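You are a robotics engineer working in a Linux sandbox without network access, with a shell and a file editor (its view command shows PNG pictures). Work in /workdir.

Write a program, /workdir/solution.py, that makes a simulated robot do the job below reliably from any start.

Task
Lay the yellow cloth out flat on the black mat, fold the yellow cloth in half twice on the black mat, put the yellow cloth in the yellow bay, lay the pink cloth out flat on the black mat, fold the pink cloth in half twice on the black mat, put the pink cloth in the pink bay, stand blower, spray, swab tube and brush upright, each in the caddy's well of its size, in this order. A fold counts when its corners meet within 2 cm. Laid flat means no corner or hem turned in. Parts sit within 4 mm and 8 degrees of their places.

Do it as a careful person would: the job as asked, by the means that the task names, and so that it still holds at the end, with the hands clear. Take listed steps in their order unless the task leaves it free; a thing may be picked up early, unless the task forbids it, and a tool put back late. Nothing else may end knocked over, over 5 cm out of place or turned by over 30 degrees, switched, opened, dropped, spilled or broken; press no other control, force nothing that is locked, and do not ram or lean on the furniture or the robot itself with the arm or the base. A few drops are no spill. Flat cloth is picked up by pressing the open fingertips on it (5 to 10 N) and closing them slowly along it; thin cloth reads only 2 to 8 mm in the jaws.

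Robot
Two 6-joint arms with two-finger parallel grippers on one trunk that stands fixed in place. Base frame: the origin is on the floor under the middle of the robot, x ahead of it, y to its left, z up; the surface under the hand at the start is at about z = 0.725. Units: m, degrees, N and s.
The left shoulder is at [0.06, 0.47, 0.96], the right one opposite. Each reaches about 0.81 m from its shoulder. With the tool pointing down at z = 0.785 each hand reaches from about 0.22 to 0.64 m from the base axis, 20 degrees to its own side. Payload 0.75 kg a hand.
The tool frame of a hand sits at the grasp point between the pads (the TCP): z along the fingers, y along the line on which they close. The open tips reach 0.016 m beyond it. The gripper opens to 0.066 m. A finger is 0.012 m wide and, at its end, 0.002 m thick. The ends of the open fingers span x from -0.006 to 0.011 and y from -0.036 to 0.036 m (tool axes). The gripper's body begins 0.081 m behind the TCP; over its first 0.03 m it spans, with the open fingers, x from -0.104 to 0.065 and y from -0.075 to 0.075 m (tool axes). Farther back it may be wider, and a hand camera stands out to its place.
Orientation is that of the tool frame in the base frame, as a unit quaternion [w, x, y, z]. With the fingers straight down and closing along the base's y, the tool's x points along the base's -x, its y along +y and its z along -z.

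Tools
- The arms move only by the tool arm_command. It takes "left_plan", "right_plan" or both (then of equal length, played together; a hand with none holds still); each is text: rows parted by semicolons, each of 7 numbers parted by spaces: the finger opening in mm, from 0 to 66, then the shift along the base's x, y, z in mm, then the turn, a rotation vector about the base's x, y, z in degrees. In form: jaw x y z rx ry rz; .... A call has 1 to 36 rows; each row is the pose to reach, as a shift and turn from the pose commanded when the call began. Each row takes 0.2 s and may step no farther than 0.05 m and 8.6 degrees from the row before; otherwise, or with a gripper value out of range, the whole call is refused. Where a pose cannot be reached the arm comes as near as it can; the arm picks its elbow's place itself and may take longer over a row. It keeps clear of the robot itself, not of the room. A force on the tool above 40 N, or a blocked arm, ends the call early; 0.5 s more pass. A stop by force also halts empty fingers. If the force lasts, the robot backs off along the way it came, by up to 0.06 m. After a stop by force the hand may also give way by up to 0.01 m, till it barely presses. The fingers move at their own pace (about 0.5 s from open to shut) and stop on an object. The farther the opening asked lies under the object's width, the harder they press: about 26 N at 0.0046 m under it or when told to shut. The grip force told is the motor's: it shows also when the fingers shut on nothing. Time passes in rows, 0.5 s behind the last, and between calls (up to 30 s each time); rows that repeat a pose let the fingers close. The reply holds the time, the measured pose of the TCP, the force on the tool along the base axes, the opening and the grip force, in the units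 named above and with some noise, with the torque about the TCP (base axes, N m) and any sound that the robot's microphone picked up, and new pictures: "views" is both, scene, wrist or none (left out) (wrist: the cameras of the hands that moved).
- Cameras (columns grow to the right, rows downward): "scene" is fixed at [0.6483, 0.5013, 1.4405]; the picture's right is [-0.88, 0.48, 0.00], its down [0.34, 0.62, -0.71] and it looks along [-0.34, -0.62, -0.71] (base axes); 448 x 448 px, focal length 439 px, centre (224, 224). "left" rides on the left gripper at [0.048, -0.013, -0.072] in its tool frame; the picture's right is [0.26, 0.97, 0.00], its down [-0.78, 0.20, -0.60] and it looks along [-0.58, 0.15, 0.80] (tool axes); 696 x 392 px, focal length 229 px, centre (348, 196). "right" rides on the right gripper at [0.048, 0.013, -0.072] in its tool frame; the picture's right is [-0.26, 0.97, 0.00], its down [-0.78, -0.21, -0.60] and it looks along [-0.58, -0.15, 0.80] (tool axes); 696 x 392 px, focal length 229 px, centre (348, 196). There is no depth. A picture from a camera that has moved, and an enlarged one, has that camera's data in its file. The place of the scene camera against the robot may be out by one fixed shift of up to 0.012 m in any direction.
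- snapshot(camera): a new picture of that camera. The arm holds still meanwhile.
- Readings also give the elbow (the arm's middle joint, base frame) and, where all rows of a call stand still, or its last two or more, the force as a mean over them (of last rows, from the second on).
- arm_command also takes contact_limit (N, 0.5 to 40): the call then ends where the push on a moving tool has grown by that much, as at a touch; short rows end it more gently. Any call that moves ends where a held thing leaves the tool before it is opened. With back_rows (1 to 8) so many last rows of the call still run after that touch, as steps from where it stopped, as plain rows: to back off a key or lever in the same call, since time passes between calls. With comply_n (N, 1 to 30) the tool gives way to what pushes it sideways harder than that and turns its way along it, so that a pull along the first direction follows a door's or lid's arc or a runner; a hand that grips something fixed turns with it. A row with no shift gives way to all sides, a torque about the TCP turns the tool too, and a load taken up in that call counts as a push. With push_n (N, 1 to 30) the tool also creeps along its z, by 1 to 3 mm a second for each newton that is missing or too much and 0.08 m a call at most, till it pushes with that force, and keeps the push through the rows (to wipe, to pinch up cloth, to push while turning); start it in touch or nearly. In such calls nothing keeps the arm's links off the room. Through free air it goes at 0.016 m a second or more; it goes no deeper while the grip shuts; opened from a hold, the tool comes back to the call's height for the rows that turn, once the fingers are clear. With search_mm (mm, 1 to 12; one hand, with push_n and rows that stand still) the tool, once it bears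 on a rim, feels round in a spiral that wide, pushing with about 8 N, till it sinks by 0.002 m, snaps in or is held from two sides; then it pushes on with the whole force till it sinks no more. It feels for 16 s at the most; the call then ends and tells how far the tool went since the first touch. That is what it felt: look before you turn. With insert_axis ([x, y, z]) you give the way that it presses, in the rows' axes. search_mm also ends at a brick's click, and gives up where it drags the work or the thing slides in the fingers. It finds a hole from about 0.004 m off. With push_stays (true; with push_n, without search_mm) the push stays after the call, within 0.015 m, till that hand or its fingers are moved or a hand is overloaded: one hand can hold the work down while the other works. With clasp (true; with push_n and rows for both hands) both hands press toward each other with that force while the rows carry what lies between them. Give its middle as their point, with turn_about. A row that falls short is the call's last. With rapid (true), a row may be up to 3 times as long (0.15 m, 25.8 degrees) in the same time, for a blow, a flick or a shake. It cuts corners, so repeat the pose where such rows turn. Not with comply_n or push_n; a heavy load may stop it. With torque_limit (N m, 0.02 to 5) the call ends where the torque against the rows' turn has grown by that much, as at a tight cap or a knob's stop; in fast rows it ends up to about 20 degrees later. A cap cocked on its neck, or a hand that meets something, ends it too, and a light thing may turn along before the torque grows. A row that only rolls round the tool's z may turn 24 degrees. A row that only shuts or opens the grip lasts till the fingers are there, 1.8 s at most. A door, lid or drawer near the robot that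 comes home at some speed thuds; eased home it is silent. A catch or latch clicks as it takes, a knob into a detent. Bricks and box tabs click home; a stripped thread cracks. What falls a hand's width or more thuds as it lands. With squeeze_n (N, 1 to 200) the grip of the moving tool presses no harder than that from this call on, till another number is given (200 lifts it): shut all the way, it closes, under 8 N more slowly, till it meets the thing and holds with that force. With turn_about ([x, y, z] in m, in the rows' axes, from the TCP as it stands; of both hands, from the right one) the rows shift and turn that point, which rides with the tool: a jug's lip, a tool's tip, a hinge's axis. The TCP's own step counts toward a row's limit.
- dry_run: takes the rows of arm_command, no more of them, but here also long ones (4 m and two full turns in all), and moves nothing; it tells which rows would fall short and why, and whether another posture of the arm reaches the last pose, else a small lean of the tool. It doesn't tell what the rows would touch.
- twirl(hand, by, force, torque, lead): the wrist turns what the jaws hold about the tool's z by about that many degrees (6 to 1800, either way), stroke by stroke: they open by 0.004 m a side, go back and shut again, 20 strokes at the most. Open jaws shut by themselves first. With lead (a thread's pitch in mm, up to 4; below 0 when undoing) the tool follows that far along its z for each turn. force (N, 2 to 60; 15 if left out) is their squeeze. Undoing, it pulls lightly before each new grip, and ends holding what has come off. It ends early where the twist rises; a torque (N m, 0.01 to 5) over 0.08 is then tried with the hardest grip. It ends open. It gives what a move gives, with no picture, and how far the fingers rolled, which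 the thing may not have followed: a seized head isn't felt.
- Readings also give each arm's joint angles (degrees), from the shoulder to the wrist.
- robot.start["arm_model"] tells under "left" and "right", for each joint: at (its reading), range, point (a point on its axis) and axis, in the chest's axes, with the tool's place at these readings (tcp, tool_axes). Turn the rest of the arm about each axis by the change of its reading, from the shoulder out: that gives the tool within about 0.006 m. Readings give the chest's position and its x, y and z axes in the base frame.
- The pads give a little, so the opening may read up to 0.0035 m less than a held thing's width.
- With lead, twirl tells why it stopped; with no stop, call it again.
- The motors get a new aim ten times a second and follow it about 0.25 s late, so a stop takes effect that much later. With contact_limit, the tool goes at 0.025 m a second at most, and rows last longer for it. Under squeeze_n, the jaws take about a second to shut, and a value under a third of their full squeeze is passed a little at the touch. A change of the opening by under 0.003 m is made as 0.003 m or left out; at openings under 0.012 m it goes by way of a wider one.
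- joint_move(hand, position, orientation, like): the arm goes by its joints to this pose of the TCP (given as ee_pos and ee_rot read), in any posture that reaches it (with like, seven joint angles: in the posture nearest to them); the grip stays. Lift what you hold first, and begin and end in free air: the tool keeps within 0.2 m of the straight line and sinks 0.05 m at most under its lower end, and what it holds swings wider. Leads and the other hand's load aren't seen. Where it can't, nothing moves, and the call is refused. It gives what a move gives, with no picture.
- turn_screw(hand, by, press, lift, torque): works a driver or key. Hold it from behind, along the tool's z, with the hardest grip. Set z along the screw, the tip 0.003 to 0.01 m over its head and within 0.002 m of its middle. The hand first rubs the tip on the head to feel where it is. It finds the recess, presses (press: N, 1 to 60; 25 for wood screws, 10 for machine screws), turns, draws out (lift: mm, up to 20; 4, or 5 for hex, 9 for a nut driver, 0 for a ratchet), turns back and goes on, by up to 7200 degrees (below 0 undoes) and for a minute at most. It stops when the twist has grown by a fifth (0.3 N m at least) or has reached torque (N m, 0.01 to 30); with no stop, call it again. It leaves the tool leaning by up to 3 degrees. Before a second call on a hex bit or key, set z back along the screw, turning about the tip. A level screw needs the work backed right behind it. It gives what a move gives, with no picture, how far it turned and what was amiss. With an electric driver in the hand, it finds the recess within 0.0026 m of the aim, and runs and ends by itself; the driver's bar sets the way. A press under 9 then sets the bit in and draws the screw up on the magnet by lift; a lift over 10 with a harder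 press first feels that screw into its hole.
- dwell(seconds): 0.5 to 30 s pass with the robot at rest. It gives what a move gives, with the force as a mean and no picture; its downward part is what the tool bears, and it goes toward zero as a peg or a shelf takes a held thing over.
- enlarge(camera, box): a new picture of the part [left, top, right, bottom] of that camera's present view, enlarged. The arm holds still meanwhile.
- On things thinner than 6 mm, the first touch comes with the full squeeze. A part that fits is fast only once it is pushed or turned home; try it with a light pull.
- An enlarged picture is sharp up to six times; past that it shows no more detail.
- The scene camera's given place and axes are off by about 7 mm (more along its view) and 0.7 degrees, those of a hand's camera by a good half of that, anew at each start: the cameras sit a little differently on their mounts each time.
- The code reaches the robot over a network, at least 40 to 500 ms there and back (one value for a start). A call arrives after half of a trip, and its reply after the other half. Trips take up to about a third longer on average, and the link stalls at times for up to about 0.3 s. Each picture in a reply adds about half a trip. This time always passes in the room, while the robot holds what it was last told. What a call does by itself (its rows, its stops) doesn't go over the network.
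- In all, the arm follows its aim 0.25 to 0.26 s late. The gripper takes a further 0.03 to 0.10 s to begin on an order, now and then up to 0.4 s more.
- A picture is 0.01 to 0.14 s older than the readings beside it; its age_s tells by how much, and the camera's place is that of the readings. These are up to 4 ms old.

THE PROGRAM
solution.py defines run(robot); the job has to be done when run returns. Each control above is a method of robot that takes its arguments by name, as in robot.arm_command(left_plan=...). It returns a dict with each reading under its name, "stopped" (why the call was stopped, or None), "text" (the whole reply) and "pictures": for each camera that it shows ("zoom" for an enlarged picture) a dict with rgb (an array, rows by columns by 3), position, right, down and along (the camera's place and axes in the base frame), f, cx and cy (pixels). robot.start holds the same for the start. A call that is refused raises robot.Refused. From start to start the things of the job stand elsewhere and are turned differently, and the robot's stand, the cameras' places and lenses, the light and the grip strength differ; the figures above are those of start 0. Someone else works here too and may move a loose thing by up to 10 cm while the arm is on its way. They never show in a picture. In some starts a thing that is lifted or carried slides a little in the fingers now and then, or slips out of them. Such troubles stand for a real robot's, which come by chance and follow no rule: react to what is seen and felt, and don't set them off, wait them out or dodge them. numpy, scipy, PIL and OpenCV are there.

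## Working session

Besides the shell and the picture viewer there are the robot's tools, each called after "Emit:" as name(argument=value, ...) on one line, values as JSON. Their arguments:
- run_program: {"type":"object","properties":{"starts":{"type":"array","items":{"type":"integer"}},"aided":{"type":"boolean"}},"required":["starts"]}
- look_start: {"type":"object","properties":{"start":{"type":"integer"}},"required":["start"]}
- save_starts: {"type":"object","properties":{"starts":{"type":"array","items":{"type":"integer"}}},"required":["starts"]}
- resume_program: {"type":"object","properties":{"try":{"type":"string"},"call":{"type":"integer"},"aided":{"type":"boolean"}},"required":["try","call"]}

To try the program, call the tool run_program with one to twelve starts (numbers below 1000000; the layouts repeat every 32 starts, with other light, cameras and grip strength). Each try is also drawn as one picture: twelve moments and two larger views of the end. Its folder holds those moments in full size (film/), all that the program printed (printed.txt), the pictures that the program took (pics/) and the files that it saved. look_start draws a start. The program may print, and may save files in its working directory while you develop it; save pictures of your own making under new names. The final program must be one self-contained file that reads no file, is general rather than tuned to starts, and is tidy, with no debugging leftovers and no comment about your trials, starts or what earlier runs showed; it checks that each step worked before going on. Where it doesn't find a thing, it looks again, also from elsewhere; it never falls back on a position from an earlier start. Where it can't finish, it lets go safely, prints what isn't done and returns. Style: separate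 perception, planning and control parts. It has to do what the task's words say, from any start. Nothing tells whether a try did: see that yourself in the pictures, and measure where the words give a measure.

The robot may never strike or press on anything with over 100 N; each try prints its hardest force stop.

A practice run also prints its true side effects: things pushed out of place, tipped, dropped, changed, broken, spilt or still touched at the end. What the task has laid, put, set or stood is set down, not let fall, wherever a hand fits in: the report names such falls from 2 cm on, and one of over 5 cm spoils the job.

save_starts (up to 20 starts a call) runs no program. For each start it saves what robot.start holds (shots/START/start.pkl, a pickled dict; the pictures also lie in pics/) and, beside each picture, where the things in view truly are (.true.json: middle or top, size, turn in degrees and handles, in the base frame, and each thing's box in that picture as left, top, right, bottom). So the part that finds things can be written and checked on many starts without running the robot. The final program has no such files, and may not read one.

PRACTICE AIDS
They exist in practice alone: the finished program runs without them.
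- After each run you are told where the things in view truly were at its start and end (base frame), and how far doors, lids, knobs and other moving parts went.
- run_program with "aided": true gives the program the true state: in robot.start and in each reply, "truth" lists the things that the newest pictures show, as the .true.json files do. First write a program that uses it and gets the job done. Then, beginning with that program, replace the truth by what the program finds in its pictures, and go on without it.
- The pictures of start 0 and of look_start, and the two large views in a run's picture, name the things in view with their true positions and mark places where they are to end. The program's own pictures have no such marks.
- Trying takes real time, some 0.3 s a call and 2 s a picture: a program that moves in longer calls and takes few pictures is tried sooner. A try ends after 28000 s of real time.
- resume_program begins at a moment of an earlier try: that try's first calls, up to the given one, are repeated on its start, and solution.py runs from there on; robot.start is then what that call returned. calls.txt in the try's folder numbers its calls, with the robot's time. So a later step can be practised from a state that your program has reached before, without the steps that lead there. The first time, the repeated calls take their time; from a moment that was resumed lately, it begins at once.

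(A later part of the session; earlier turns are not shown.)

```bash
cd /workdir && cat src/c_planning2.py
```

```text
# --------------------------------------------------------------------------------------
# Planning: taking hold of cloth
# --------------------------------------------------------------------------------------
SIDES = {"left": 1, "right": -1}


def tilted(pose, toward, degrees):
    """The pose with its fingertips kept in place and pointing more toward a direction."""
    return tip_pose(pose.tip, turn(-np.radians(degrees) * at_height(left_of(toward), 0.0)) @ pose.R)


def leaning_into_reach(arm, pose):
    """The pose with its fingertips kept in place, leaning outward as far as it takes."""
    for lean in range(0, 70, 2):
        leaning = tilted(pose, direction(radial(arm, pose.tip)), lean)
        if arm.inverse(leaning)[1] > 0.016:
            break
    return leaning


def rolled(arm, pose, toward, degrees):
    """The pose tilted by up to so many degrees, as far as the wrist stays well bent and off the trunk."""
    for tilt in np.linspace(0, degrees, 9)[1:] if degrees else ():
        if arm.inverse(tilted(pose, toward, tilt))[0][4] < np.radians(15) or arm.off_trunk(tilted(pose, toward, tilt)) < 0.001:
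            return tilted(pose, toward, tilt - degrees / 8)
    return tilted(pose, toward, degrees)


def can_follow(arm, poses):
    """Whether the arm reaches all the poses, one after the other without unwinding a joint."""
    angles = np.array([arm.inverse(pose)[0] for pose in poses])
    return all(arm.reaches(pose, 0.008) for pose in poses) and np.abs(np.diff(angles, axis=0)).max() < np.radians(100)


def between(start, end, count):
    """So many even steps from one list of numbers to another, without the start."""
    return list(np.linspace(np.asarray(start, float), np.asarray(end, float), count + 1)[1:])


@dataclass
class Grasp:
    """The open fingertips press on at `pose`; the tool goes by `drift` while they shut."""

    pose: Pose
    yaw: float
    opening: float
    drift: np.ndarray
    force: float
    cost: float

    @property
    def shut(self):
        return self.pose.shifted(self.drift)

    @property
    def fingertips(self):
        return self.pose.tip[:2] + np.outer([-1, 1], self.pose.R[:2, 1]) * self.opening / 2000


def grasps_at(arm, tip, closing, opening, tilt, drift, force, cost=0.0):
    """The ways to set both fingertips down round `tip`, closing along a direction."""
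    found = []
    for yaw in heading(closing) + np.array([90, -90]):
        twist = abs(wrap(yaw - radial(arm, tip)))
        poses = ((lean, tilted(tip_pose(tip, tool_axes(yaw, lean if twist < 100 else -0.7 * lean)), closing, tilt))
                 for lean in range(0, 41, 4))
        poses = ((lean, pose) for lean, pose in poses if arm.reaches(pose) and arm.reaches(pose.shifted(drift + 0.04 * UP)))
        found += [Grasp(pose, yaw, opening, drift, force, cost + (lean / 40) ** 2 + (twist / 150) ** 2)
                  for lean, pose in itertools.islice(poses, 0, 7, 3)]
    return sorted(found, key=lambda grasp: grasp.cost)


def scoops(arm, edge, inward, opening=42.0, tilt=5.5, cost=0.0, beside=0.005, drift=0.011, force=8.5):
    """Grasps of all the layers at an edge: the outer fingertip comes down beside it and
    pushes it up against the inner one."""
    middle = edge + at_height((opening / 2000 - beside) * inward, opening / 2000 * np.sin(np.radians(tilt)))
    return grasps_at(arm, middle, inward, opening, tilt, at_height(drift * inward, edge[2] - middle[2]), force, cost)


def steep_scoops(arm, edge, inward):
    """Scoops in which the inner fingertip keeps clear of the cloth till they shut."""
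    return scoops(arm, edge, inward, 42.0, 12.0, drift=0.003, force=6.0)


def ironing_strokes(arm, middle, outward, cost=0.0):
    """Strokes that turn out an edge: one fingertip pins the cloth while the other, opening,
    runs under what is turned in and over the crease."""
    return grasps_at(arm, at_height(middle, MAT_Z), outward, 8.0, 3.5, at_height(0.032 * outward, 0.002), 7.0, cost)


def nudges(arm, middle, shift):
    """Strokes in which both fingertips, side by side, push the top layer along."""
    return grasps_at(arm, middle, left_of(unit(shift)), 30.0, 0.0, at_height(shift, 0.0), 7.0)


def pinches(arm, middle, closing, opening=40.0, cost=0.0):
    """Grasps of the top layer alone: both fingertips press on it and raise a ridge."""
    return grasps_at(arm, middle, closing, opening, 0.0, np.zeros(3), 8.0, cost)


@dataclass
class Span:
    """Two hands that hold the ends of a line. A state of it is: x, y and z of its middle,
    its heading from right to left, its length, and the fingers' roll toward its right."""

    arms: dict
    twists: dict

    def poses(self, state):
        x, y, z, bearing, length, roll = state
        along = direction(bearing)
        for pitch in range(0, 41, 6):
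            poses = {}
            for hand, side in SIDES.items():
                axes = tool_axes(bearing + self.twists[hand], pitch, heading(-side * along))
                pose = tip_pose(np.array([x, y, z]) + at_height(side * length / 2 * along, 0.0), axes)
                poses[hand] = leaning_into_reach(self.arms[hand], rolled(self.arms[hand], pose, -left_of(along), roll))
            if hands_gap(*poses.values()) > 0.015:
                break
        return poses

    def paths(self, states):
        poses = [self.poses(state) for state in states]
        return {hand: [pair[hand] for pair in poses] for hand in HANDS}

    def can_follow(self, grasps, states):
        paths = self.paths(states)
        return (all(can_follow(self.arms[hand], [grasps[hand].shut] + paths[hand]) for hand in HANDS)
                and all(hands_gap(*pair) > 0.005 for pair in zip(*paths.values())))


def span_state(poses):
    """The state of the line between the fingertips at these poses."""
    across = (poses["left"].tip - poses["right"].tip)[:2]
    return np.array([*(poses["left"].tip + poses["right"].tip) / 2, 90 + wrap(heading(across) - 90), norm(across), 0.0])


def grasp_pairs(options):
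    """Pairs of grasps that keep the hands clear of each other, the handiest first."""
    for pair in sorted(itertools.product(options["left"], options["right"]), key=lambda pair: pair[0].cost + pair[1].cost):
        if all(hands_gap(*(grasp.pose.toward(grasp.shut, share) for grasp in pair)) > 0.01 for share in (0, 1)):
            yield dict(zip(HANDS, pair))


# --------------------------------------------------------------------------------------
# Planning: opening a crumpled cloth
# --------------------------------------------------------------------------------------
@dataclass
class Table:
    """What the cloth's plans need to know of the place of work."""

    arms: dict
    mat: Pose
    caddy: Pose
    other_cloth: np.ndarray

    def surface(self, place):
        on_mat = np.all(np.abs(self.mat.inverse().apply(at_height(place, 0.0))[:2]) < MAT_SIZE / 2)
        return at_height(place, MAT_Z if on_mat else TABLE_Z)

    def is_clear(self, grasp):
        """Whether the fingertips keep on the table and off the caddy and the other cloth."""
        return not any(tip[0] < self.on_mat(-0.17, 0.0)[0] or over_caddy(self.caddy, tip, 0.015)
                       or (np.linalg.norm(self.other_cloth - tip, axis=1) < 0.018).any() for tip in grasp.fingertips)

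    def on_mat(self, x, y):
        """A place given from the mat's middle along its sides."""
        return self.mat.apply([x, y, 0.0])[:2]

    @property
    def is_crowded(self):
        """Whether the other cloth has come too near to the mat."""
        return bool((self.other_cloth[:, 1] < self.mat.p[1] + 0.21).any())

    @property
    def lane(self):
        """The y of the free lane, between both arms, in which a cloth is opened."""
        ahead = self.other_cloth[self.other_cloth[:, 1] > self.mat.p[1], 1]
        return float(np.clip(ahead.min(initial=1.0) - 0.17, self.mat.p[1] + 0.04, 0.0))


@dataclass
class Handle:
    """A place on a cloth's rim by which it may be taken."""

    point: np.ndarray
    inward: np.ndarray
    merit: float
    corner: Corner = None

    @property
    def is_square(self):
        return self.corner is not None and abs(self.corner.angle - 90) < 22 and self.corner.crookedness < 0.002


@dataclass
class History:
    """What the last moves tell of a cloth: which way it trailed, where likely corners were let
    go, whether it may lie double, where a grasp came up empty, whether the last move was in
    vain, and whether an edge is tucked under, so that the cloth should be turned over."""

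    trail: np.ndarray = None
    released: list = field(default_factory=list)
    doubled: bool = False
    missed: list = field(default_factory=list)
    in_vain: bool = False
    tucked: bool = False


def find_handles(shape, history):
    """The corners of the silhouette, by how likely each is a corner of the cloth, and plain
    places on its outer rim between them. What hung lowest, and so trailed, is a corner."""
    handles = []
    for corner in shape.corners:
        merit = 0.7 * np.exp(-((corner.angle - 90) / 25) ** 2 - (corner.crookedness / 0.003) ** 2) + 0.1
        if history.trail is not None:
            merit += 0.8 * np.exp((corner.point @ history.trail - shape.extent(history.trail)[1]) / 0.05)
        merit += (-0.4 if history.in_vain else 0.5) * any(norm(corner.point - place) < 0.055 for place in history.released)
        square = corner.crookedness < 0.003
        handles.append(Handle(corner.point, corner.inward if square else shape.inward(corner.index), merit, corner))
    hull = cv2.convexHull((1000 * shape.rim).astype(np.float32))
    for index in range(0, len(shape.rim), 25):
        point = shape.rim[index]
        if cv2.pointPolygonTest(hull, tuple(1000 * point), True) < 5 and all(norm(point - h.point) > 0.02 for h in handles):
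            handles.append(Handle(point, shape.inward(index), 0.0))
    for handle in handles:
        handle.merit -= 0.3 * sum(norm(handle.point - place) < 0.03 for place in history.missed)
    return handles


def handle_grasps(table, hand, shape, handle, history, toward=None):
    """Grasps by a handle, best on its side toward a place. They keep away from the very tip
    of a corner, which would stay curled from the crease."""
    arm, found = table.arms[hand], []
    if history.doubled != (sum(norm(handle.point - place) < 0.03 for place in history.missed) % 3 == 2):
        for swing, cost in ((-45, 0.0), (45, 0.0), (0, 1.0), (-75, 1.0), (75, 1.0)):
            target, closing = handle.point + 0.045 * handle.inward, direction(heading(handle.inward) + swing)
            first, last = shape.section(target, closing, 0.07)
            if first < -0.023 and last > 0.023:
                found += pinches(arm, table.surface(target), closing, 42.0, cost)
        return [grasp for grasp in found if table.is_clear(grasp)]
    index = int(np.linalg.norm(shape.rim - handle.point, axis=1).argmin())
    pointed = handle.corner is not None and handle.corner.angle < 135
    for run, swing in itertools.product((-38, 38) if pointed else (-30, 0, 30), (0, -30, 30)):
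        site = (index + run) % len(shape.rim)
        aside = 0.0 if toward is None or not pointed else 1 - unit(shape.rim[site] - handle.point) @ unit(toward - handle.point)
        closing = direction(heading(shape.inward(site, 12)) + swing)
        found += scoops(arm, table.surface(shape.rim[site]), closing, cost=(swing / 60) ** 2 + 0.3 * aside)
    return [grasp for grasp in found if table.is_clear(grasp)]


def hem_direction(handle, other):
    """The direction of the straight hem that leads from a square corner toward another, or None."""
    if not handle.is_square:
        return None
    hem = max((handle.corner.ahead, handle.corner.behind), key=lambda way: way @ (other.point - handle.point))
    return hem if hem @ unit(other.point - handle.point) > 0.85 else None


@dataclass
class Spread:
    """A plan to take a cloth by two places, draw them apart and lay it out. Only for a hem is
    the `lay` known beforehand: it is drawn to just under its length, since a hard pull would
    crease it from end to end."""

    handles: dict
    grasps: dict
    span: Span
    lay: list = None


def rise(table, poses, lay=None):
    """The states from where the hands took hold up to where the cloth hangs free."""
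    now = span_state(poses)
    return between(now, [*(lay[0][:4] if lay else (0.36, table.lane, MAT_Z + 0.3, 90.0)), now[4], 0.0], 4)


def outward_lay(table, length):
    """Trails the cloth out away from the robot, which leaves its lowest corners handy."""
    start = np.array([max(table.on_mat(-0.165, 0)[0], 0.27), table.lane, MAT_Z + 0.28, 90.0, length, 0.0])
    return [start] + between(start, [start[0] + 0.335, table.lane, MAT_Z + 0.022, 90.0, length, 0.0], 6)


def mat_lay(table, length, way):
    """Trails a cloth that hangs from one hem over the mat, square with it: outward if `way` is 1,
    inward if it is -1. Its lower hem touches down while the hands already move, so that it stays behind."""
    bearing, hanging = heading(table.mat.R[:, 1]), CLOTH_SIDE - 0.026
    landing, end = (max(-0.018, 0.41 - table.mat.p[0]) - CLOTH_SIDE / 2, hanging) if way > 0 else (0.12, hanging - 0.011)
    states = [[*table.on_mat(max(landing + way * x, 0.25 - table.mat.p[0]), 0.019), MAT_Z + z, bearing, length, 0.0]
              for x, z in ((-0.05, hanging + 0.07), (-0.038, hanging + 0.034), (0.012, hanging + 0.008), (end, 0.016))]
    return [np.array(state) for state in states[:-1]] + between(*states[-2:], 6)


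def hem_grasps(table, hand, shape, handle, hem, history):
    """Scoops across a hem, as near to its end as it lies straight; after a miss, of the other kind."""
    inward = left_of(hem) * np.sign(left_of(hem) @ handle.inward)
    misses = sum(norm(handle.point - place) < 0.03 for place in history.missed)
    for run in (0.021, 0.028, 0.035):
        inside = handle.point + run * hem + 0.02 * inward
        first, _ = shape.section(inside, inward, 0.04)
        if first < -0.014:
            arm, edge = table.arms[hand], table.surface(inside + first * inward)
            found = steep_scoops(arm, edge, inward) if misses % 2 else scoops(arm, edge, inward, 36.0, 4.0)
            return [grasp for grasp in found if table.is_clear(grasp)]
    return []


def hem_spread(table, shape, handles, history):
    """A spread by the two ends of one hem, which is to end on the mat, or None. The side on
    which the fingers made their creases stays on top, unless an edge is tucked under."""
    hems = {hand: hem_direction(handles[hand], handles[other]) for hand, other in zip(HANDS, HANDS[::-1])}
    if history.doubled or any(hem is None for hem in hems.values()):
        return None
    options = {hand: hem_grasps(table, hand, shape, handles[hand], hem, history) for hand, hem in hems.items()}
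    for grasps in itertools.islice(grasp_pairs(options), 4):
        span = Span(table.arms, {hand: grasps[hand].yaw - heading(-side * hems[hand]) for hand, side in SIDES.items()})
        shut = {hand: grasp.shut for hand, grasp in grasps.items()}
        hem = handles["left"].point - handles["right"].point
        lies_beyond = (shape.centre - handles["right"].point) @ left_of(hem) < 0
        lay = mat_lay(table, span_state(shut)[4] + CLOTH_SIDE - norm(hem) - 0.007, -1 if lies_beyond != history.tucked else 1)
        if span.can_follow(grasps, rise(table, shut, lay) + lay):
            return Spread(handles, grasps, span, lay)
    return None


def rough_spread(table, shape, handles, history):
    options = {hand: handle_grasps(table, hand, shape, handles[hand], history, handles[other].point)
               for hand, other in zip(HANDS, HANDS[::-1])}
    for grasps in itertools.islice(grasp_pairs(options), 4):
        shut = {hand: grasp.shut for hand, grasp in grasps.items()}
        _, _, _, bearing, length, _ = span_state(shut)
        span = Span(table.arms, {hand: grasp.yaw - bearing for hand, grasp in grasps.items()})
        if span.can_follow(grasps, rise(table, shut) + outward_lay(table, length)):
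            return Spread(handles, grasps, span)
    return None


def pair_merit(shape, one, other):
    """Best are two likely corners a side's length apart, with all the cloth on one side of them."""
    length = norm(one.point - other.point)
    offsets = (shape.rim - one.point) @ left_of(unit(other.point - one.point))
    beyond = min(offsets.max(), -offsets.min())
    return one.merit + other.merit - 8 * max(0.0, 0.23 - length) - 20 * max(0.0, length - 0.275) - 12 * beyond


def near_hem(shape):
    """The ends of the side toward the robot, if the cloth lies nearly open and that side is whole."""
    quad = Quad(shape)
    if shape.area < 0.7 * CLOTH_SIDE ** 2 or abs(quad.lengths[3] - CLOTH_SIDE) > 0.02:
        return []
    corners = [Corner(quad.corners[k], unit(quad.sides[k]), -unit(quad.sides[k - 1]), 0.0, 0) for k in (3, 0)]
    return [{hand: Handle(corner.point, corner.inward, 1.0, corner) for hand, corner in zip(HANDS, corners)}]


def handle_pairs(shape, history):
    """Places for both hands, the most promising first."""
    pairs = [(pair_merit(shape, *pair), sorted(pair, key=lambda handle: -handle.point[1]))
             for pair in itertools.combinations(find_handles(shape, history), 2) if norm(pair[0].point - pair[1].point) > 0.15]
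    return [dict(zip(HANDS, order)) for merit, pair in sorted(pairs, key=lambda entry: -entry[0])[:12] if merit > 0.6
            for order in [pair, pair[::-1]][:1 + (abs(unit(pair[0].point - pair[1].point)[1]) < 0.5)]]


def plan_spread(table, shape, history):
    """The most promising spread that the arms can do, by a hem if they can, or None."""
    pairs = handle_pairs(shape, history)
    for planner, handles in [*itertools.product([hem_spread], pairs[:6] + near_hem(shape)), *itertools.product([rough_spread], pairs)]:
        plan = planner(table, shape, handles, history)
        if plan:
            dbg("spread merit", [round(float(h.merit), 2) for h in handles.values()], planner.__name__)  #dbg
            return plan
    return None


@dataclass
class Drag:
    """A plan to hang a cloth from one hand and trail it out."""

    hand: str
    handle: Handle
    grasp: Grasp
    rise: list
    lay: list


def drag_ends(table, hand, aside):
    """Where the hand begins and ends its trail: across the lane or, `aside`, far to the left of it."""
    if aside:
        start, end = table.on_mat(-0.1, 0.37), table.on_mat(0.16, 0.37)
    else:
        start = np.array([max(table.on_mat(-0.11, 0)[0], 0.32), table.lane - SIDES[hand] * 0.21])
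        end = start + [0.12, SIDES[hand] * 0.39]
    return at_height(start, MAT_Z + 0.35), at_height(end, MAT_Z + 0.022)


def drag_by(table, hand, handle, grasp, aside):
    arm, (start, end) = table.arms[hand], drag_ends(table, hand, aside)
    first = radial(arm, grasp.shut.tip) + wrap(grasp.yaw - radial(arm, grasp.shut.tip))
    outward = radial(arm, (start + end) / 2)
    untwisted = wrap(first + heading(start - end) - heading(handle.inward) - outward)
    top = at_height(0.6 * grasp.shut.tip + 0.4 * start, start[2])
    for limit in (120, 80, 40):
        yaw = outward + np.clip(untwisted, -limit, limit)
        halfway = [*top, (first + yaw) / 2]
        rise, lay = ([leaning_into_reach(arm, tip_pose(way[:3], tool_axes(way[3]))) for way in ways] for ways in (
            between([*grasp.shut.tip, first], halfway, 3) + between(halfway, [*start, yaw], 3),
            between([*start, yaw], [*end, yaw], 6)))
        if can_follow(arm, [grasp.shut] + rise + lay):
            return Drag(hand, handle, grasp, rise, lay)
    return None


def plan_drag(table, shape, history, aside=False):
    """A drag by the likeliest corner that a hand can get, or None."""
    handles = sorted(find_handles(shape, history), key=lambda handle: -handle.merit - 3 * norm(handle.point - shape.centre))
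    for handle in handles:
        options = [(hand, grasp) for hand in HANDS for grasp in handle_grasps(table, hand, shape, handle, history)]
        for hand, grasp in sorted(options, key=lambda option: option[1].cost)[:5]:
            plan = drag_by(table, hand, handle, grasp, aside)
            if plan:
                return plan
    return None


# --------------------------------------------------------------------------------------
# Planning: folding and stowing
# --------------------------------------------------------------------------------------
def plan_ironing(lacks, tried):
    """The places to iron next: the worst of the surest kind that is left, well apart. A place
    is tried again only if it has got better."""
    left = [lack for lack in lacks if lack.depth > 0.009 and not any(
        norm(lack.point - old.point) < 0.04 and lack.outward @ old.outward > 0.6 and lack.depth > old.depth - 0.004 for old in tried)]
    surest, chosen = max(1, min((lack.rank for lack in left), default=0)), []
    for lack in sorted(left, key=lambda lack: (-lack.depth - 0.3 * norm(lack.point - np.mean([each.point for each in lacks], axis=0)))):
        if lack.rank <= surest and all(norm(lack.point - other.point) > 0.07 for other in chosen):
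            chosen.append(lack)
    return chosen


def ironing_stroke(table, lack):
    """A hand and its stroke that turns out an edge, or None if neither hand can."""
    options = []
    for swing in (0, -20, 20, -35, 35):
        outward = direction(heading(lack.outward) + swing)
        middle = lack.point - np.clip(lack.depth + 0.02, 0.035, 0.052) * outward
        if not over_caddy(table.caddy, middle + 0.067 * outward, 0.012):
            options += [(hand, stroke) for hand in HANDS for stroke in ironing_strokes(table.arms[hand], middle, outward, (swing / 30) ** 2)]
    return min(options, key=lambda option: option[1].cost, default=None)


def unrolling_strokes(arms, held, ways):
    """The strokes that turn out, each its way, what hands at these poses let go."""
    options = {hand: [stroke for stroke in ironing_strokes(arms[hand], held[hand].tip[:2] - 0.033 * way, way)
                      if stroke.pose.R[:, 0] @ held[hand].R[:, 0] > 0] for hand, way in ways.items()}
    if len(options) == 2:
        return next(grasp_pairs(options), {})
    return {hand: found[0] for hand, found in options.items() if found}


def first_fold_states(now, end):
    """From the pinch up, out, and in again to `end`, the fold's place and heading. The hems
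    first brush along the mat, which combs them back."""
    def state(run, z, slack, roll):
        return np.array([*(end[:2] - run * left_of(direction(end[2]))), MAT_Z + z, end[2], now[4] + slack, roll])

    up, start, combed = now + [0, 0, 0.145, 0, 0.008, 0], state(0.17, 0.135, 0.008, 0.0), state(0.1, 0.094, 0.006, 5.0)
    return between(now, up, 3) + between(up, start, 3), [state(0.155, 0.113, 0.008, 0.0), combed] + between(combed, state(0.0, 0.014, 0.0, 25.0), 5)


def plan_first_fold(table, sheet, bay):
    """Pinches at the middles of the side hems, and a place for the fold in line with the bay."""
    nearer = -0.0025 * sheet.inward(3)
    options = {hand: pinches(table.arms[hand], at_height(sheet.middle_of(side) + 0.021 * sheet.inward(side) + nearer, MAT_Z),
                             unit(sheet.sides[side])) for hand, side in (("left", 2), ("right", 0))}
    in_line = table.mat.inverse().apply(at_height(bay, 0.0))[0] - 0.055
    for grasps in itertools.islice(grasp_pairs(options), 4):
        now = span_state({hand: grasp.shut for hand, grasp in grasps.items()})
        span = Span(table.arms, {hand: grasp.yaw - now[3] for hand, grasp in grasps.items()})
        for x in np.arange(np.clip(in_line, -0.11, -0.02), -0.12, -0.01):
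            end = np.array([*table.on_mat(x, 0.013), heading(table.mat.R[:, 1])])
            if span.can_follow(grasps, sum(first_fold_states(now, end), [])):
                return grasps, span, end
    return None


def held_pose(arm, place, z, yaw, toward, tilt):
    return leaning_into_reach(arm, rolled(arm, tip_pose(at_height(place, z), tool_axes(yaw)), toward, tilt))


def second_fold_path(arm, grasp, end):
    """The arc that turns the held edge over."""
    start = grasp.shut.tip[:2]
    return [held_pose(arm, start + share * (end - start), MAT_Z + z, grasp.yaw, unit(end - start), tilt) for share, z, tilt in (
        (0.08, 0.03, 5), (0.25, 0.07, 4), (0.5, 0.1, 0), (0.75, 0.08, 0), (0.95, 0.045, 0), (1.0, 0.018, 0))]


def stowing_paths(arm, grasp, start, bay, caddy):
    """The way of the held fold: over to the bay's line, over the wall and down at the bay's far
    side, the hand turning with the way; and the sweep that lays the fold down."""
    back = caddy.R[:2, 1]
    wall, end = bay + 0.09 * back, bay - 0.047 * back
    run, aside = (start - wall) @ back, (start - wall) - (start - wall) @ back * back
    shares = np.linspace(1, 0, 7)[1:]
    places = [wall + share * run * back + aside * np.sin(share * np.pi / 2) ** 3 for share in shares] + [bay + 0.03 * back, end + 0.008 * back, end]
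    heights = [*np.interp(shares, (0, 0.3, 1), (0.052, 0.045, 0.012)), 0.05, 0.044, 0.022]
    trailing = [unit(before - place) for before, place in zip([start] + places, places)]
    twist = wrap(grasp.yaw - heading(grasp.drift))
    way = [held_pose(arm, place, MAT_Z + z, heading(unit(trail + back)) + twist, back, 12) for place, z, trail in zip(places, heights, trailing)]
    return way, [held_pose(arm, end - run * back, MAT_Z + z, heading(back) + twist, back, tilt)
                 for run, z, tilt in ((0.015, 0.026, 8), (0.03, 0.038, 4), (0.03, 0.09, 0))]
```

```bash
cd /workdir && cat src/b_perception2.py src/d_control.py
```

```text
# --------------------------------------------------------------------------------------
# Perception: the cloths
# --------------------------------------------------------------------------------------
@dataclass
class Corner:
    """A convex point of a silhouette, with the directions in which its two edges leave it."""

    point: np.ndarray
    ahead: np.ndarray
    behind: np.ndarray
    crookedness: float
    index: int

    @property
    def inward(self):
        return unit(self.ahead + self.behind)

    @property
    def angle(self):
        return float(np.degrees(np.arccos(np.clip(self.ahead @ self.behind, -1, 1))))


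def fit_line(points):
    """Middle, direction (from the first point to the last) and scatter of points on a line."""
    middle = points.mean(axis=0)
    _, spread, axes = np.linalg.svd(points - middle, full_matrices=False)
    return middle, axes[0] * np.sign(axes[0] @ (points[-1] - points[0])), spread[1] / np.sqrt(len(points))


def crossing(a, along_a, b, along_b):
    return a + along_a * np.linalg.lstsq(np.stack([along_a, -along_b], axis=1), b - a, rcond=None)[0][0]


def shadow_lines(brightness, mask):
    """How much darker than its surroundings each cell of the mask is: layers' edges and creases."""
    fine, coarse = (ndimage.gaussian_filter(np.log(brightness + 5) * mask, blur) / np.maximum(ndimage.gaussian_filter(1.0 * mask, blur), 0.001)
                    for blur in (1, 4))
    return (coarse - fine) * mask


class Silhouette:
    """The shape of a cloth seen from above. Its rim runs anticlockwise, a point each mm."""

    def __init__(self, grid, mask, known, brightness):
        self.grid, self.mask = grid, mask
        self.shadows = shadow_lines(brightness, ndimage.binary_erosion(mask, iterations=3))
        cells = max(cv2.findContours(mask.astype(np.uint8), cv2.RETR_EXTERNAL, cv2.CHAIN_APPROX_NONE)[0], key=len)[:, 0, ::-1]
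        unknown = cv2.dilate(np.pad(~known, 1, constant_values=True).astype(np.uint8), np.ones((7, 7), np.uint8))[1:-1, 1:-1]
        self.hidden = float(unknown[cells[:, 0], cells[:, 1]].sum() * grid.step)
        rim = ndimage.gaussian_filter1d(grid.places(cells), 1.5, axis=0, mode="wrap")
        if np.sum(rim[:, 0] * np.roll(rim[:, 1], -1) - rim[:, 1] * np.roll(rim[:, 0], -1)) < 0:
            rim = rim[::-1]
        run = np.concatenate([[0], np.cumsum(np.linalg.norm(np.diff(rim, axis=0), axis=1))])
        self.rim = np.stack([np.interp(np.arange(0, run[-1], 0.001), run, rim[:, k]) for k in (0, 1)], axis=1)
        self.area = float(mask.sum() * grid.step ** 2)
        self.centre = grid.places(np.argwhere(mask).mean(axis=0))
        self.corners = self.find_corners()

    def stretch(self, first, last):
        """The rim's points from one index to another, in that order."""
        return self.rim[np.arange(first, last, 1 if last > first else -1) % len(self.rim)]

    def find_corners(self, arm=22):
        ahead, behind = np.roll(self.rim, -arm, axis=0) - self.rim, self.rim - np.roll(self.rim, arm, axis=0)
        bend = np.arctan2(behind[:, 0] * ahead[:, 1] - behind[:, 1] * ahead[:, 0], (behind * ahead).sum(axis=1))
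        peaks = (bend == ndimage.maximum_filter1d(bend, 2 * arm + 1, mode="wrap")) & (bend > np.radians(24))
        corners = []
        for index in np.flatnonzero(peaks):
            (a, ahead, off_a), (b, behind, off_b) = (fit_line(self.stretch(index + 5 * way, index + 40 * way)) for way in (1, -1))
            point = crossing(a, ahead, b, behind)
            blunt = norm(point - self.rim[index])
            corners.append(Corner(point if blunt < 0.005 else self.rim[index], ahead, behind,
                                  max(off_a, off_b, 0.2 * blunt), int(index)))
        return corners

    def inward(self, index, arm=25):
        """The direction into the cloth at a point of the rim."""
        return left_of(unit(self.rim[(index + arm) % len(self.rim)] - self.rim[index - arm]))

    def covers(self, places):
        cells = np.moveaxis(self.grid.cells(places), -1, 0)
        return ndimage.map_coordinates(self.mask.astype(np.uint8), cells.reshape(2, -1), order=0).reshape(cells.shape[1:]) > 0

    def shadow_near(self, place, reach):
        """The strength of the shadow lines within reach of a place."""
        return float(np.percentile(self.shadows[np.linalg.norm(self.grid.points(0.0)[..., :2] - place, axis=2) < reach], 98))

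    def section(self, place, along, reach):
        """From where to where the cloth lies on a line through `place`, within `reach` of it."""
        steps = np.arange(-reach, reach, 0.001)
        runs, count = ndimage.label(self.covers(place + steps[:, None] * along))
        if not count:
            return 0.0, 0.0
        run = steps[runs == runs[np.where(runs > 0, np.abs(steps), np.inf).argmin()]]
        return float(run[0]), float(run[-1])

    def extent(self, along):
        return float((self.rim @ along).min()), float((self.rim @ along).max())


def over_caddy(caddy, places, margin):
    """Whether places lie within a margin round the caddy, whose frame is given."""
    local = (np.asarray(places)[..., :2] - caddy.p[:2]) @ caddy.R[:2, :2]
    return np.all((local > CADDY_BOX[0] - margin) & (local < CADDY_BOX[1] + margin), axis=-1)


def largest_patch(mask):
    mask = ndimage.binary_fill_holes(cv2.morphologyEx(mask.astype(np.uint8), cv2.MORPH_OPEN, np.ones((3, 3), np.uint8)))
    patches, count = ndimage.label(mask)
    return patches == 1 + np.bincount(patches.ravel(), minlength=2)[1:].argmax()


def cloth_silhouette(view, colour, grid, z=CLOTH_Z, barred=False):
    """The largest patch of the colour outside the barred cells, or None."""
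    strength, known = grid.sample(view, colour_strength(view.rgb, colour), z)
    allowed = known & ~np.asarray(barred)
    core = largest_patch((strength > 0.12) & allowed)
    if core.sum() * grid.step ** 2 < 0.003:
        return None
    distance = ndimage.distance_transform_edt(~core) * grid.step
    around = np.median(np.clip(strength[(distance > 0.005) & (distance < 0.015)], -0.12, 0.05))
    mask = (strength > (np.median(strength[core]) + around) / 2) & allowed & (distance < 0.02)
    return Silhouette(grid, largest_patch(mask), known, grid.sample(view, view.rgb.max(axis=2).astype(np.float32), z)[0])


class Quad:
    """The four straight sides that fit a silhouette best. The corners run near right, far
    right, far left, near left; side k leads from corner k to the next."""

    def __init__(self, shape):
        self.shape = shape
        box = cv2.boxPoints(cv2.minAreaRect((1000 * shape.rim).astype(np.float32))).astype(float) / 1000
        box = box[np.argsort([wrap(heading(corner - box.mean(axis=0))) for corner in box])]
        sides = [self.fit_side(start, end) for start, end in zip(box, np.roll(box, -1, axis=0))]
        self.corners = np.array([crossing(*sides[k - 1], *sides[k]) for k in range(4)])
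        self.centre = self.corners.mean(axis=0)
        self.sides = np.roll(self.corners, -1, axis=0) - self.corners
        self.lengths = np.linalg.norm(self.sides, axis=1)
        depth = np.min([(shape.rim - corner) @ left_of(unit(side)) for corner, side in zip(self.corners, self.sides)], axis=0)
        from_corners = np.linalg.norm(shape.rim - self.corners[:, None], axis=2)
        self.dent, self.bulge = float(depth[from_corners.min(axis=0) > 0.03].max(initial=0.0)), float(-depth.min())
        self.blunts = from_corners.min(axis=1)
        self.blunt = float(self.blunts.max())
        self.skew = abs(norm(self.corners[2] - self.corners[0]) - norm(self.corners[3] - self.corners[1]))

    def fit_side(self, start, end):
        along = unit(end - start)
        run, depth = (self.shape.rim - start) @ along, (self.shape.rim - start) @ left_of(along)
        near = (run > 0.015) & (run < norm(end - start) - 0.015) & (depth < 0.035)
        if near.sum() < 10:
            return start, along
        line = np.array([0.0, np.median(depth[near])])
        for _ in range(8):
            line = np.polyfit(run[near], depth[near], 1, w=1 / np.hypot(0.002, depth[near] - np.polyval(line, run[near])))
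        return start + line[1] * left_of(along), unit(along + line[0] * left_of(along))

    def middle_of(self, side):
        return self.corners[side] + self.sides[side] / 2

    def rim_at(self, side, onward=0.0):
        """The point of the true rim by the middle of a side, or so far on from it."""
        inside = self.middle_of(side) + onward * unit(self.sides[side]) + 0.02 * self.inward(side)
        return inside + self.shape.section(inside, self.inward(side), 0.04)[0] * self.inward(side)

    def inward(self, side):
        return left_of(unit(self.sides[side]))

    def margin_on(self, frame, size):
        """How far the cloth keeps inside a rectangle of that size round a frame."""
        return float((size / 2 - np.abs((self.shape.rim - frame.p[:2]) @ frame.R[:2, :2])).min())


def best_seam(worth):
    """The smooth path down the rows that gathers the most: its column in each row, and its mean."""
    sums, bends = [worth[0]], np.arange(-3, 4)
    def ways(row):
        return np.lib.stride_tricks.sliding_window_view(np.pad(row, 3, constant_values=-np.inf), 7) - 0.001 * bends ** 2
    for row in worth[1:]:
        sums.append(ways(sums[-1]).max(axis=1) + row)
    path = [int(sums[-1].argmax())]
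    for row in sums[-2::-1]:
        path.append(path[-1] + bends[ways(row)[path[-1]].argmax()])
    return np.array(path[::-1]), sums[-1].max() / len(worth)


def innermost_edge(view, centre, outward, runs, depths, z):
    """The edge of the top layer on one side of a folded cloth: the innermost line, within these
    runs along that side and depths from the centre, where the picture turns sharply darker.
    Gives a point of it and its direction, or None."""
    runs, depths = np.arange(*runs, 0.0005), np.arange(*depths, 0.0005)
    places = centre + depths[:, None] * outward + runs[:, None, None] * left_of(outward)
    pixels = view.project(np.insert(places, 2, z, axis=2).reshape(-1, 3))[0].reshape(places.shape).astype(np.float32)
    brightness = cv2.GaussianBlur(view.rgb.astype(np.float32).sum(axis=2), (0, 0), 0.6)
    plan = np.log(cv2.remap(brightness, pixels, None, cv2.INTER_LINEAR, borderMode=cv2.BORDER_REPLICATE) + 10)
    fine, coarse = (ndimage.gaussian_filter(plan, (4, blur), order=(0, 1))[4::8] for blur in (1.5, 5))
    drops = np.clip(3.76 * (coarse - fine), -0.06, 0.06)
    least, edge = max(0.016, 3.6 * np.median(np.abs(drops[:, :40]))), None
    while True:
        path, strength = best_seam(drops)
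        if strength < least:
            return edge
        edge = fit_line(places[4::8][np.arange(len(path)), path])[:2]
        drops[np.arange(len(depths)) > path[:, None] - 4] = -0.06


def top_face(view, centre, axes, size, z):
    """The corners of a folded cloth's top layer, in the order of a Quad's, or None. The cloth
    should be about `size` long along the two axes."""
    edges = [innermost_edge(view, centre, way * axes[axis], (0.02 - size[1 - axis] / 2, size[1 - axis] / 2 - 0.02),
                            (size[axis] / 2 - 0.045, size[axis] / 2 + 0.022), z) for axis, way in ((1, -1), (0, 1), (1, 1), (0, -1))]
    return np.array([crossing(*edges[k - 1], *edges[k]) for k in range(4)]) if all(edges) else None


def is_neat_strip(strip):
    """Whether a cloth that is folded once has its corners together, going by its outline."""
    return (np.all(np.abs(strip.lengths - CLOTH_SIDE * np.array([0.5, 1, 0.5, 1]) - 0.003) < [0.008, 0.012, 0.008, 0.012])
            and strip.blunt < 0.013 and max(strip.dent, strip.bulge) < 0.009)


@dataclass
class Lack:
    """A place on the rim of an open cloth where so much of it seems turned in. The lower the
    rank, the surer it is that this side, and not the opposite one, is at fault."""

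    point: np.ndarray
    outward: np.ndarray
    depth: float
    rank: int


def find_lacks(sheet):
    """Where a nearly open cloth falls short of its full square: blunt corners, and both ends
    of each line across it that is too short."""
    shape, lacks = sheet.shape, []
    for corner, blunt in zip(sheet.corners, sheet.blunts):
        index = int(np.linalg.norm(shape.rim - corner, axis=1).argmin())
        lacks.append(Lack(shape.rim[index], -shape.inward(index, 8), 1.5 * blunt, 0))
    for side in range(4):
        inward, opposite = sheet.inward(side), (side + 2) % 4
        runs, depths = ((shape.rim - sheet.corners[side]) @ way for way in (unit(sheet.sides[side]), inward))
        for run in np.linspace(0.017, sheet.lengths[side] - 0.017, 9):
            line = np.flatnonzero(np.abs(runs - run) < 0.004)
            if len(line):
                first, last = line[depths[line].argmin()], line[depths[line].argmax()]
                dent_opposite = max(0.0, (shape.rim[last] - sheet.corners[opposite]) @ sheet.inward(opposite))
                depth = CLOTH_SIDE - (depths[last] - depths[first]) - dent_opposite
                here, there = (shape.shadow_near(shape.rim[end] + way * inward, 0.025) for end, way in ((first, 0.015), (last, -0.015)))
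                lacks.append(Lack(shape.rim[first], -inward, depth, 0 if depths[first] > 0.005 else 1 if here > there else 2))
    return lacks


# --------------------------------------------------------------------------------------
# Control: the arms and the cameras
# --------------------------------------------------------------------------------------
ROW_TIME = 0.2
JOINT_LAG = np.radians([0.12, 0.6, 0.3, 0.0, 0.0, 0.0])
TRIM_LIMIT = np.array([0.025] * 3 + [0.06] * 3)
STIFFNESS = 1400.0
# Fingertips that bear on the table creep outward by this share of the press, and in a slide
# they stay behind by so much along and across the arm.
CREEP = 0.6
SLIDE_LAG = (0.005, 0.012)


class Unfinished(Exception):
    """A step of the job cannot be done."""


class Rig:
    """Moves the hands to calibrated poses. It keeps track of the commanded pose, since the
    robot's rows count from there, and trims away what the soft joints lag behind it."""

    def __init__(self, robot):
        self.robot, self.reading = robot, robot.start
        chest = np.array(robot.start["chest position"])
        self.kinematics = {hand: Kinematics(robot.start["arm_model"][hand], chest) for hand in HANDS}
        self.calibration = Calibration(self.kinematics, robot.start)
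        self.commanded = {hand: read_pose(self.reading, hand) for hand in HANDS}
        self.aim = {hand: self.pose(hand) for hand in HANDS}
        self.trim = {hand: np.zeros(6) for hand in HANDS}
        self.leaning = {hand: np.zeros(6) for hand in HANDS}
        self.adrift = set()
        self.samples = {hand: View(robot.start["pictures"][hand], hand, self.calibration, robot.start) for hand in HANDS}
        self.jaw = {hand: min(1000 * self.reading[hand + "_width"], FULL_OPEN) for hand in HANDS}

    def pose(self, hand):
        """Where the tool truly is."""
        return self.calibration.correction(hand, joint_angles(self.reading, hand)) @ read_pose(self.reading, hand)
< truncated lines 291-292 >
...self, hand):
        return self.reading[hand + "_width"]

    def force(self, hand):
        return np.array(self.reading.get(hand + "_mean force", self.reading[hand + "_ft_force"]))

    def outward(self, hand):
        return at_height(direction(radial(self.kinematics[hand], self.aim[hand].p)), 0.0)

    def joints_for(self, hand, pose):
        return self.kinematics[hand].inverse(self.calibration.as_read(hand, pose))[0]

    def command_for(self, hand, pose):
        """The command that leads the pose by what the joints' friction will hold back."""
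        arm, read = self.kinematics[hand], self.calibration.as_read(hand, pose)
        q = arm.inverse(read)[0]
        ahead = arm.forward(q + JOINT_LAG * self.leaning[hand]) @ arm.forward(q).inverse() @ read
        return Pose(ahead.p + self.trim[hand][:3], turn(self.trim[hand][3:]) @ ahead.R)

    def lean_into(self, hand, before, after):
        """Notes which way each joint last moves on the way between two poses."""
        share = max(0.0, 1 - 0.015 / max(norm(after.p - before.p), 0.002 * before.angle_to(after), 1e-6))
        change = self.joints_for(hand, after) - self.joints_for(hand, before.toward(after, share))
        self.leaning[hand] = np.clip(self.leaning[hand] + change / np.radians(0.2), -1, 1)

    def play(self, rows, **options):
        """Sends rows of (commanded pose, opening) for each hand. Gives why it stopped, if it did."""
        count = len(next(iter(rows.values())))
        for first in range(0, count, 36):
            plans = {}
            for hand, part in rows.items():
                origin = self.commanded[hand]
                numbers = [(jaw, *(1000 * (pose.p - origin.p)), *np.degrees(turn_vector(pose.R @ origin.R.T)))
                           for pose, jaw in part[first:first + 36]]
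                plans[hand + "_plan"] = "; ".join(" ".join(f"{v:.3f}" for v in row) for row in numbers)
            self.reading = self.robot.arm_command(**plans, **options)
            short = re.search(r"out of reach\D*(\d+)", self.reading["text"])
            last = first + int(short.group(1)) if short else min(first + 36, count)
            for hand, part in rows.items():
                self.commanded[hand], self.jaw[hand] = part[last - 1]
            if self.reading["stopped"] or short:
                dbg("STOP", self.reading["stopped"], self.reading["text"][:200].split("\ntime")[0])  #dbg
                for hand in rows:
                    self.aim[hand], self.trim[hand] = self.pose(hand), np.zeros(6)
                    if self.reading["stopped"] or hand + " hand out of reach" in self.reading["text"]:
                        self.commanded[hand] = read_pose(self.reading, hand)
                self.adrift |= set(rows) if short else set()
                return self.reading["stopped"] or "out of reach"
        return None

    def follow(self, paths, speed=0.2, jaws=None, pause=0, **options):
        """Takes the hands together through their lists of poses, at `speed` at the most."""
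        paths = {hand: path if isinstance(path, list) else [path] for hand, path in paths.items()}
        jaws = {**self.jaw, **(jaws or {})}
        marks, lengths = {hand: [self.commanded[hand]] for hand in paths}, [0.0]
        for goals in zip(*paths.values()):
            for hand, goal in zip(paths, goals):
                self.lean_into(hand, self.aim[hand], goal)
                self.aim[hand] = goal
            goals = {hand: self.command_for(hand, self.aim[hand]) for hand in paths}
            lengths.append(lengths[-1] + 1e-6 + max(
                max(norm(goal.p - marks[hand][-1].p) / min(speed * ROW_TIME, 0.048), marks[hand][-1].angle_to(goal) / 8.2)
                for hand, goal in goals.items()))
            for hand, goal in goals.items():
                marks[hand].append(goal)
        count = int(np.ceil(lengths[-1]))
        shares = np.interp(np.linspace(0, lengths[-1], count + 1)[1:], lengths, np.arange(len(lengths)))
        legs = np.minimum(shares.astype(int), len(lengths) - 2)
        rows = {hand: [(poses[leg].toward(poses[leg + 1], share - leg), jaws[hand]) for leg, share in zip(legs, shares)]
                + [(poses[-1], jaws[hand])] * pause for hand, poses in marks.items()}
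        return self.play(rows, **options)

    def recover(self, hand):
        """Gives a hand that fell short of a row, or whose wrist has flipped over, a known
        command again, in the posture that the plans assume."""
        if hand not in self.adrift and joint_angles(self.reading, hand)[4] > 0:
            return
        dbg("RECOVER", hand)  #dbg
        self.follow({hand: self.pose(hand).shifted(max(0.0, 0.87 - self.pose(hand).tip[2]) * UP)})
        like = np.insert(np.degrees(self.kinematics[hand].inverse(REST[hand])[0]), 2, 0.0)
        x, y, z, w = Rotation.from_matrix(REST[hand].R).as_quat()
        self.reading = self.robot.joint_move(hand=hand, position=REST[hand].p.tolist(), orientation=[w, x, y, z], like=like.tolist())
        self.commanded[hand], self.aim[hand], self.trim[hand] = read_pose(self.reading, hand), self.pose(hand), np.zeros(6)
        self.adrift.discard(hand)

    def travel(self, goals, over=0.84, **options):
        """Takes empty hands to their goals: up to the height `over`, across by the joints,
        so that no wrist runs into its end, and down."""
        paths = {}
        for hand, goal in goals.items():
            self.recover(hand)
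            start, end = (pose.shifted(max(0.0, over - pose.tip[2]) * UP) for pose in (self.aim[hand], goal))
            paths[hand] = joint_path(self.kinematics[hand], start, end) + [goal]
        for stage in in_turns(paths):
            stop = self.follow(stage, speed=0.24, **options)
            if stop:
                return stop
        return None

    def miss(self, hand):
        """Shift and turn from where the tool is to where it was aimed."""
        pose, aim = self.pose(hand), self.aim[hand]
        return np.concatenate([aim.p - pose.p, turn_vector(aim.R @ pose.R.T)])

    def settle(self, hands, within=0.0015, tries=4, axes=(1, 1, 1)):
        """Trims the command till the tools rest at their aims. Gives whether they do."""
        weights = np.array([*axes, 1, 1, 1], float)
        for _ in range(tries):
            off = [hand for hand in hands if norm(self.miss(hand)[:3] * axes) > within
                   or norm(self.miss(hand)[3:]) > np.radians(1.5)]
            if not off:
                return True
            for hand in off:
                miss = weights * self.miss(hand)
                self.lean_into(hand, self.aim[hand].shifted(-miss[:3]), self.aim[hand])
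                self.trim[hand] = np.clip(self.trim[hand] + 0.6 * miss, -TRIM_LIMIT, TRIM_LIMIT)
            if self.follow({hand: self.aim[hand] for hand in off}, pause=1):
                return False
        return all(norm(self.miss(hand)[:3] * axes) <= within for hand in hands)

    def grip(self, jaws, rows=1, **options):
        """Changes the openings evenly over so many rows; the hands hold still."""
        return self.play({hand: [(self.commanded[hand], self.jaw[hand] + (jaw - self.jaw[hand]) * (k + 1) / rows)
                                 for k in range(rows)] for hand, jaw in jaws.items()}, **options)

    def press(self, forces, deepest=0.014):
        """Lowers the hands, which are just over the surface, till each bears on it with its force."""
        sunk = {hand: 0.0 for hand in forces}
        for _ in range(5):
            steps = {hand: np.clip((force - self.force(hand)[2]) / STIFFNESS, -0.004, deepest - sunk[hand])
                     for hand, force in forces.items()}
            steps = {hand: step for hand, step in steps.items() if abs(step) > 0.001}
            if not steps:
                break
            for hand, step in steps.items():
                sunk[hand] += step
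                self.aim[hand] = self.aim[hand].shifted(-step * UP)
            self.play({hand: [(self.commanded[hand].shifted(-step * (UP + CREEP * self.outward(hand))), self.jaw[hand])] * 3
                       for hand, step in steps.items()})

    def shift(self, shifts, **options):
        return self.follow({hand: self.aim[hand].shifted(shift) for hand, shift in shifts.items()}, **options)

    def rest(self, *hands):
        self.travel({hand: REST[hand] for hand in hands}, over=0.87)

    def approach(self, grasps):
        """Brings the open fingertips over their places. Gives whether they got there."""
        staging = {hand: grasp.pose.shifted(0.06 * UP) for hand, grasp in grasps.items()}
        if len(grasps) == 2:
            apart = room_to_turn(staging)
            staging = {hand: within_reach(self.kinematics[hand], pose.shifted(apart[hand])) for hand, pose in staging.items()}
        idle = {hand: REST[hand] for hand in HANDS if hand not in grasps}
        return not self.travel({**staging, **idle}, over=0.81, jaws={hand: grasp.opening for hand, grasp in grasps.items()})

    def touch(self, grasps, trims=3):
        """Presses the fingertips, which are near their places, on them. Gives whether they got there."""
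        if self.follow({hand: [grasp.pose.shifted(height * UP) for height in (0.04, 0.022)] for hand, grasp in grasps.items()},
                       speed=0.1, jaws={hand: grasp.opening for hand, grasp in grasps.items()}, pause=1):
            return False
        self.settle(grasps, 0.002, trims)
        if self.follow({hand: grasp.pose.shifted(0.002 * UP) for hand, grasp in grasps.items()}, speed=0.05, pause=2):
            return False
        self.press({hand: grasp.force for hand, grasp in grasps.items()})
        state(self, grasps, "pressed")  #dbg
        return True

    def slide_lead(self, hand, drift):
        """How far the command must lead fingertips that are to slide by `drift`."""
        way, outward = at_height(drift, 0.0) / max(norm(drift[:2]), 0.003), self.outward(hand)
        along = (way @ outward) * outward
        return SLIDE_LAG[0] * along + SLIDE_LAG[1] * (way - along)

    def stroke(self, grasps, opening, shares):
        """Slides the fingertips along the surface to another opening, by these shares of the way."""
        leads = {hand: self.slide_lead(hand, grasp.drift) for hand, grasp in grasps.items()}
        stop = self.play({hand: [(self.commanded[hand].shifted(share * grasp.drift + min(1.0, 3 * share) * leads[hand]),
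                                  grasp.opening + share * (opening - grasp.opening)) for share in shares]
                          for hand, grasp in grasps.items()})
        if not stop:
            self.aim.update({hand: self.aim[hand].shifted(grasp.drift) for hand, grasp in grasps.items()})
        return stop

    def iron(self, strokes):
        """Presses the shut fingertips, which are near their places, on cloth and opens them slowly."""
        if self.touch(strokes, trims=1):
            self.stroke(strokes, FULL_OPEN, [*np.linspace(0.125, 1, 8), 1.0])
            state(self, strokes, "ironed")  #dbg

    def nudge(self, hand, stroke):
        """Presses the fingertips on cloth and slides them along."""
        if self.approach({hand: stroke}) and self.touch({hand: stroke}, trims=1):
            self.stroke({hand: stroke}, stroke.opening, (0.25, 0.5, 0.75, 1.0, 1.0))
            state(self, [hand], "nudged")  #dbg
        self.withdraw([hand])

    def take(self, grasps):
        """Presses the open fingertips on cloth and shuts them slowly. Gives the hands that hold it."""
        if not (self.approach(grasps) and self.touch(grasps)):
            return []
        if self.stroke(grasps, 0.0, (0.18, 0.36, 0.54, 0.7, 1.0, 1.0)):
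            self.grip({hand: 0.0 for hand in grasps})
        dbg("closing error", {h: (mm(self.pose(h).tip - g.shut.tip), mm(g.drift)) for h, g in grasps.items()})  #dbg
        state(self, grasps, "shut")  #dbg
        return self.holding(grasps)

    def holding(self, hands):
        return [hand for hand in hands if self.width(hand) > 0.0008]

    def pursue(self, paths, **options):
        """Follows paths with cloth in the hands, also when it stirs in the fingers."""
        for _ in range(3):
            stop = self.follow(paths, **options)
            if not stop or "left" not in stop.replace("left hand", ""):
                break
            hand, path = next(iter(paths.items()))
            passed = np.argmin([norm(pose.p - self.aim[hand].p) for pose in path])
            paths = {hand: path[min(passed + 1, len(path) - 1):] for hand, path in paths.items()}
        return stop

    def let_go(self, hands, opening=36.0):
        """Opens the hands and takes them up and apart."""
        self.grip({hand: max(opening, self.jaw[hand]) for hand in hands})
        self.withdraw(hands)

    def withdraw(self, hands):
        poses = {hand: self.aim[hand].shifted(0.06 * UP) for hand in hands}
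        apart = room_to_turn(poses) if len(poses) == 2 else {hand: np.zeros(3) for hand in hands}
        self.follow({hand: [within_reach(self.kinematics[hand], pose.shifted(share * apart[hand])) for share in (0, 1)]
                     for hand, pose in poses.items()}, speed=0.15)

    def look(self, camera, box=None):
        """A new view of a camera, or of the part `box` of its picture, enlarged."""
        if box is None:
            picture = self.robot.snapshot(camera=camera)["pictures"][camera]
        else:
            picture = self.robot.enlarge(camera=camera, box=[int(v) for v in box])["pictures"]["zoom"]
        return View(picture, camera, self.calibration, self.reading)

    def face(self, hand, centre, cover, heights):
        """Has a hand's camera look down on a square of the table, with the other hand out of the way."""
        steps = np.linspace(-cover, cover, 7)
        points = np.array([at_height(centre + np.array(offset), MAT_Z) for offset in itertools.product(steps, steps)])
        pose = viewing_pose(self.kinematics[hand], self.samples[hand], points, heights)
        self.travel({**REST, hand: pose}, over=0.87, jaws={hand: FULL_OPEN}, pause=2)

    def survey(self, hand, centre, cover, margin, heights=(0.48, 0.42, 0.36, 0.30)):
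        """An enlarged view of a square of the table, and a plan of it with a margin."""
        self.face(hand, centre, cover, heights)
        grid = Grid(centre - cover - margin, centre + cover + margin, 0.001)
        return self.look_at(hand, grid.points(MAT_Z)[::10, ::10].reshape(-1, 3)), grid

    def look_at(self, hand, points):
        """An enlarged view of the part of a hand's picture that shows these points."""
        sample = self.samples[hand]
        pixels = sample.project(points, self.pose(hand) @ self.calibration.camera_in_tool(hand))[0]
        size = np.array(sample.rgb.shape[1::-1])
        low = np.clip(pixels.min(axis=0), 0, size - 40)
        return self.look(hand, [*low, *np.clip(pixels.max(axis=0), low + 40, size)])
```

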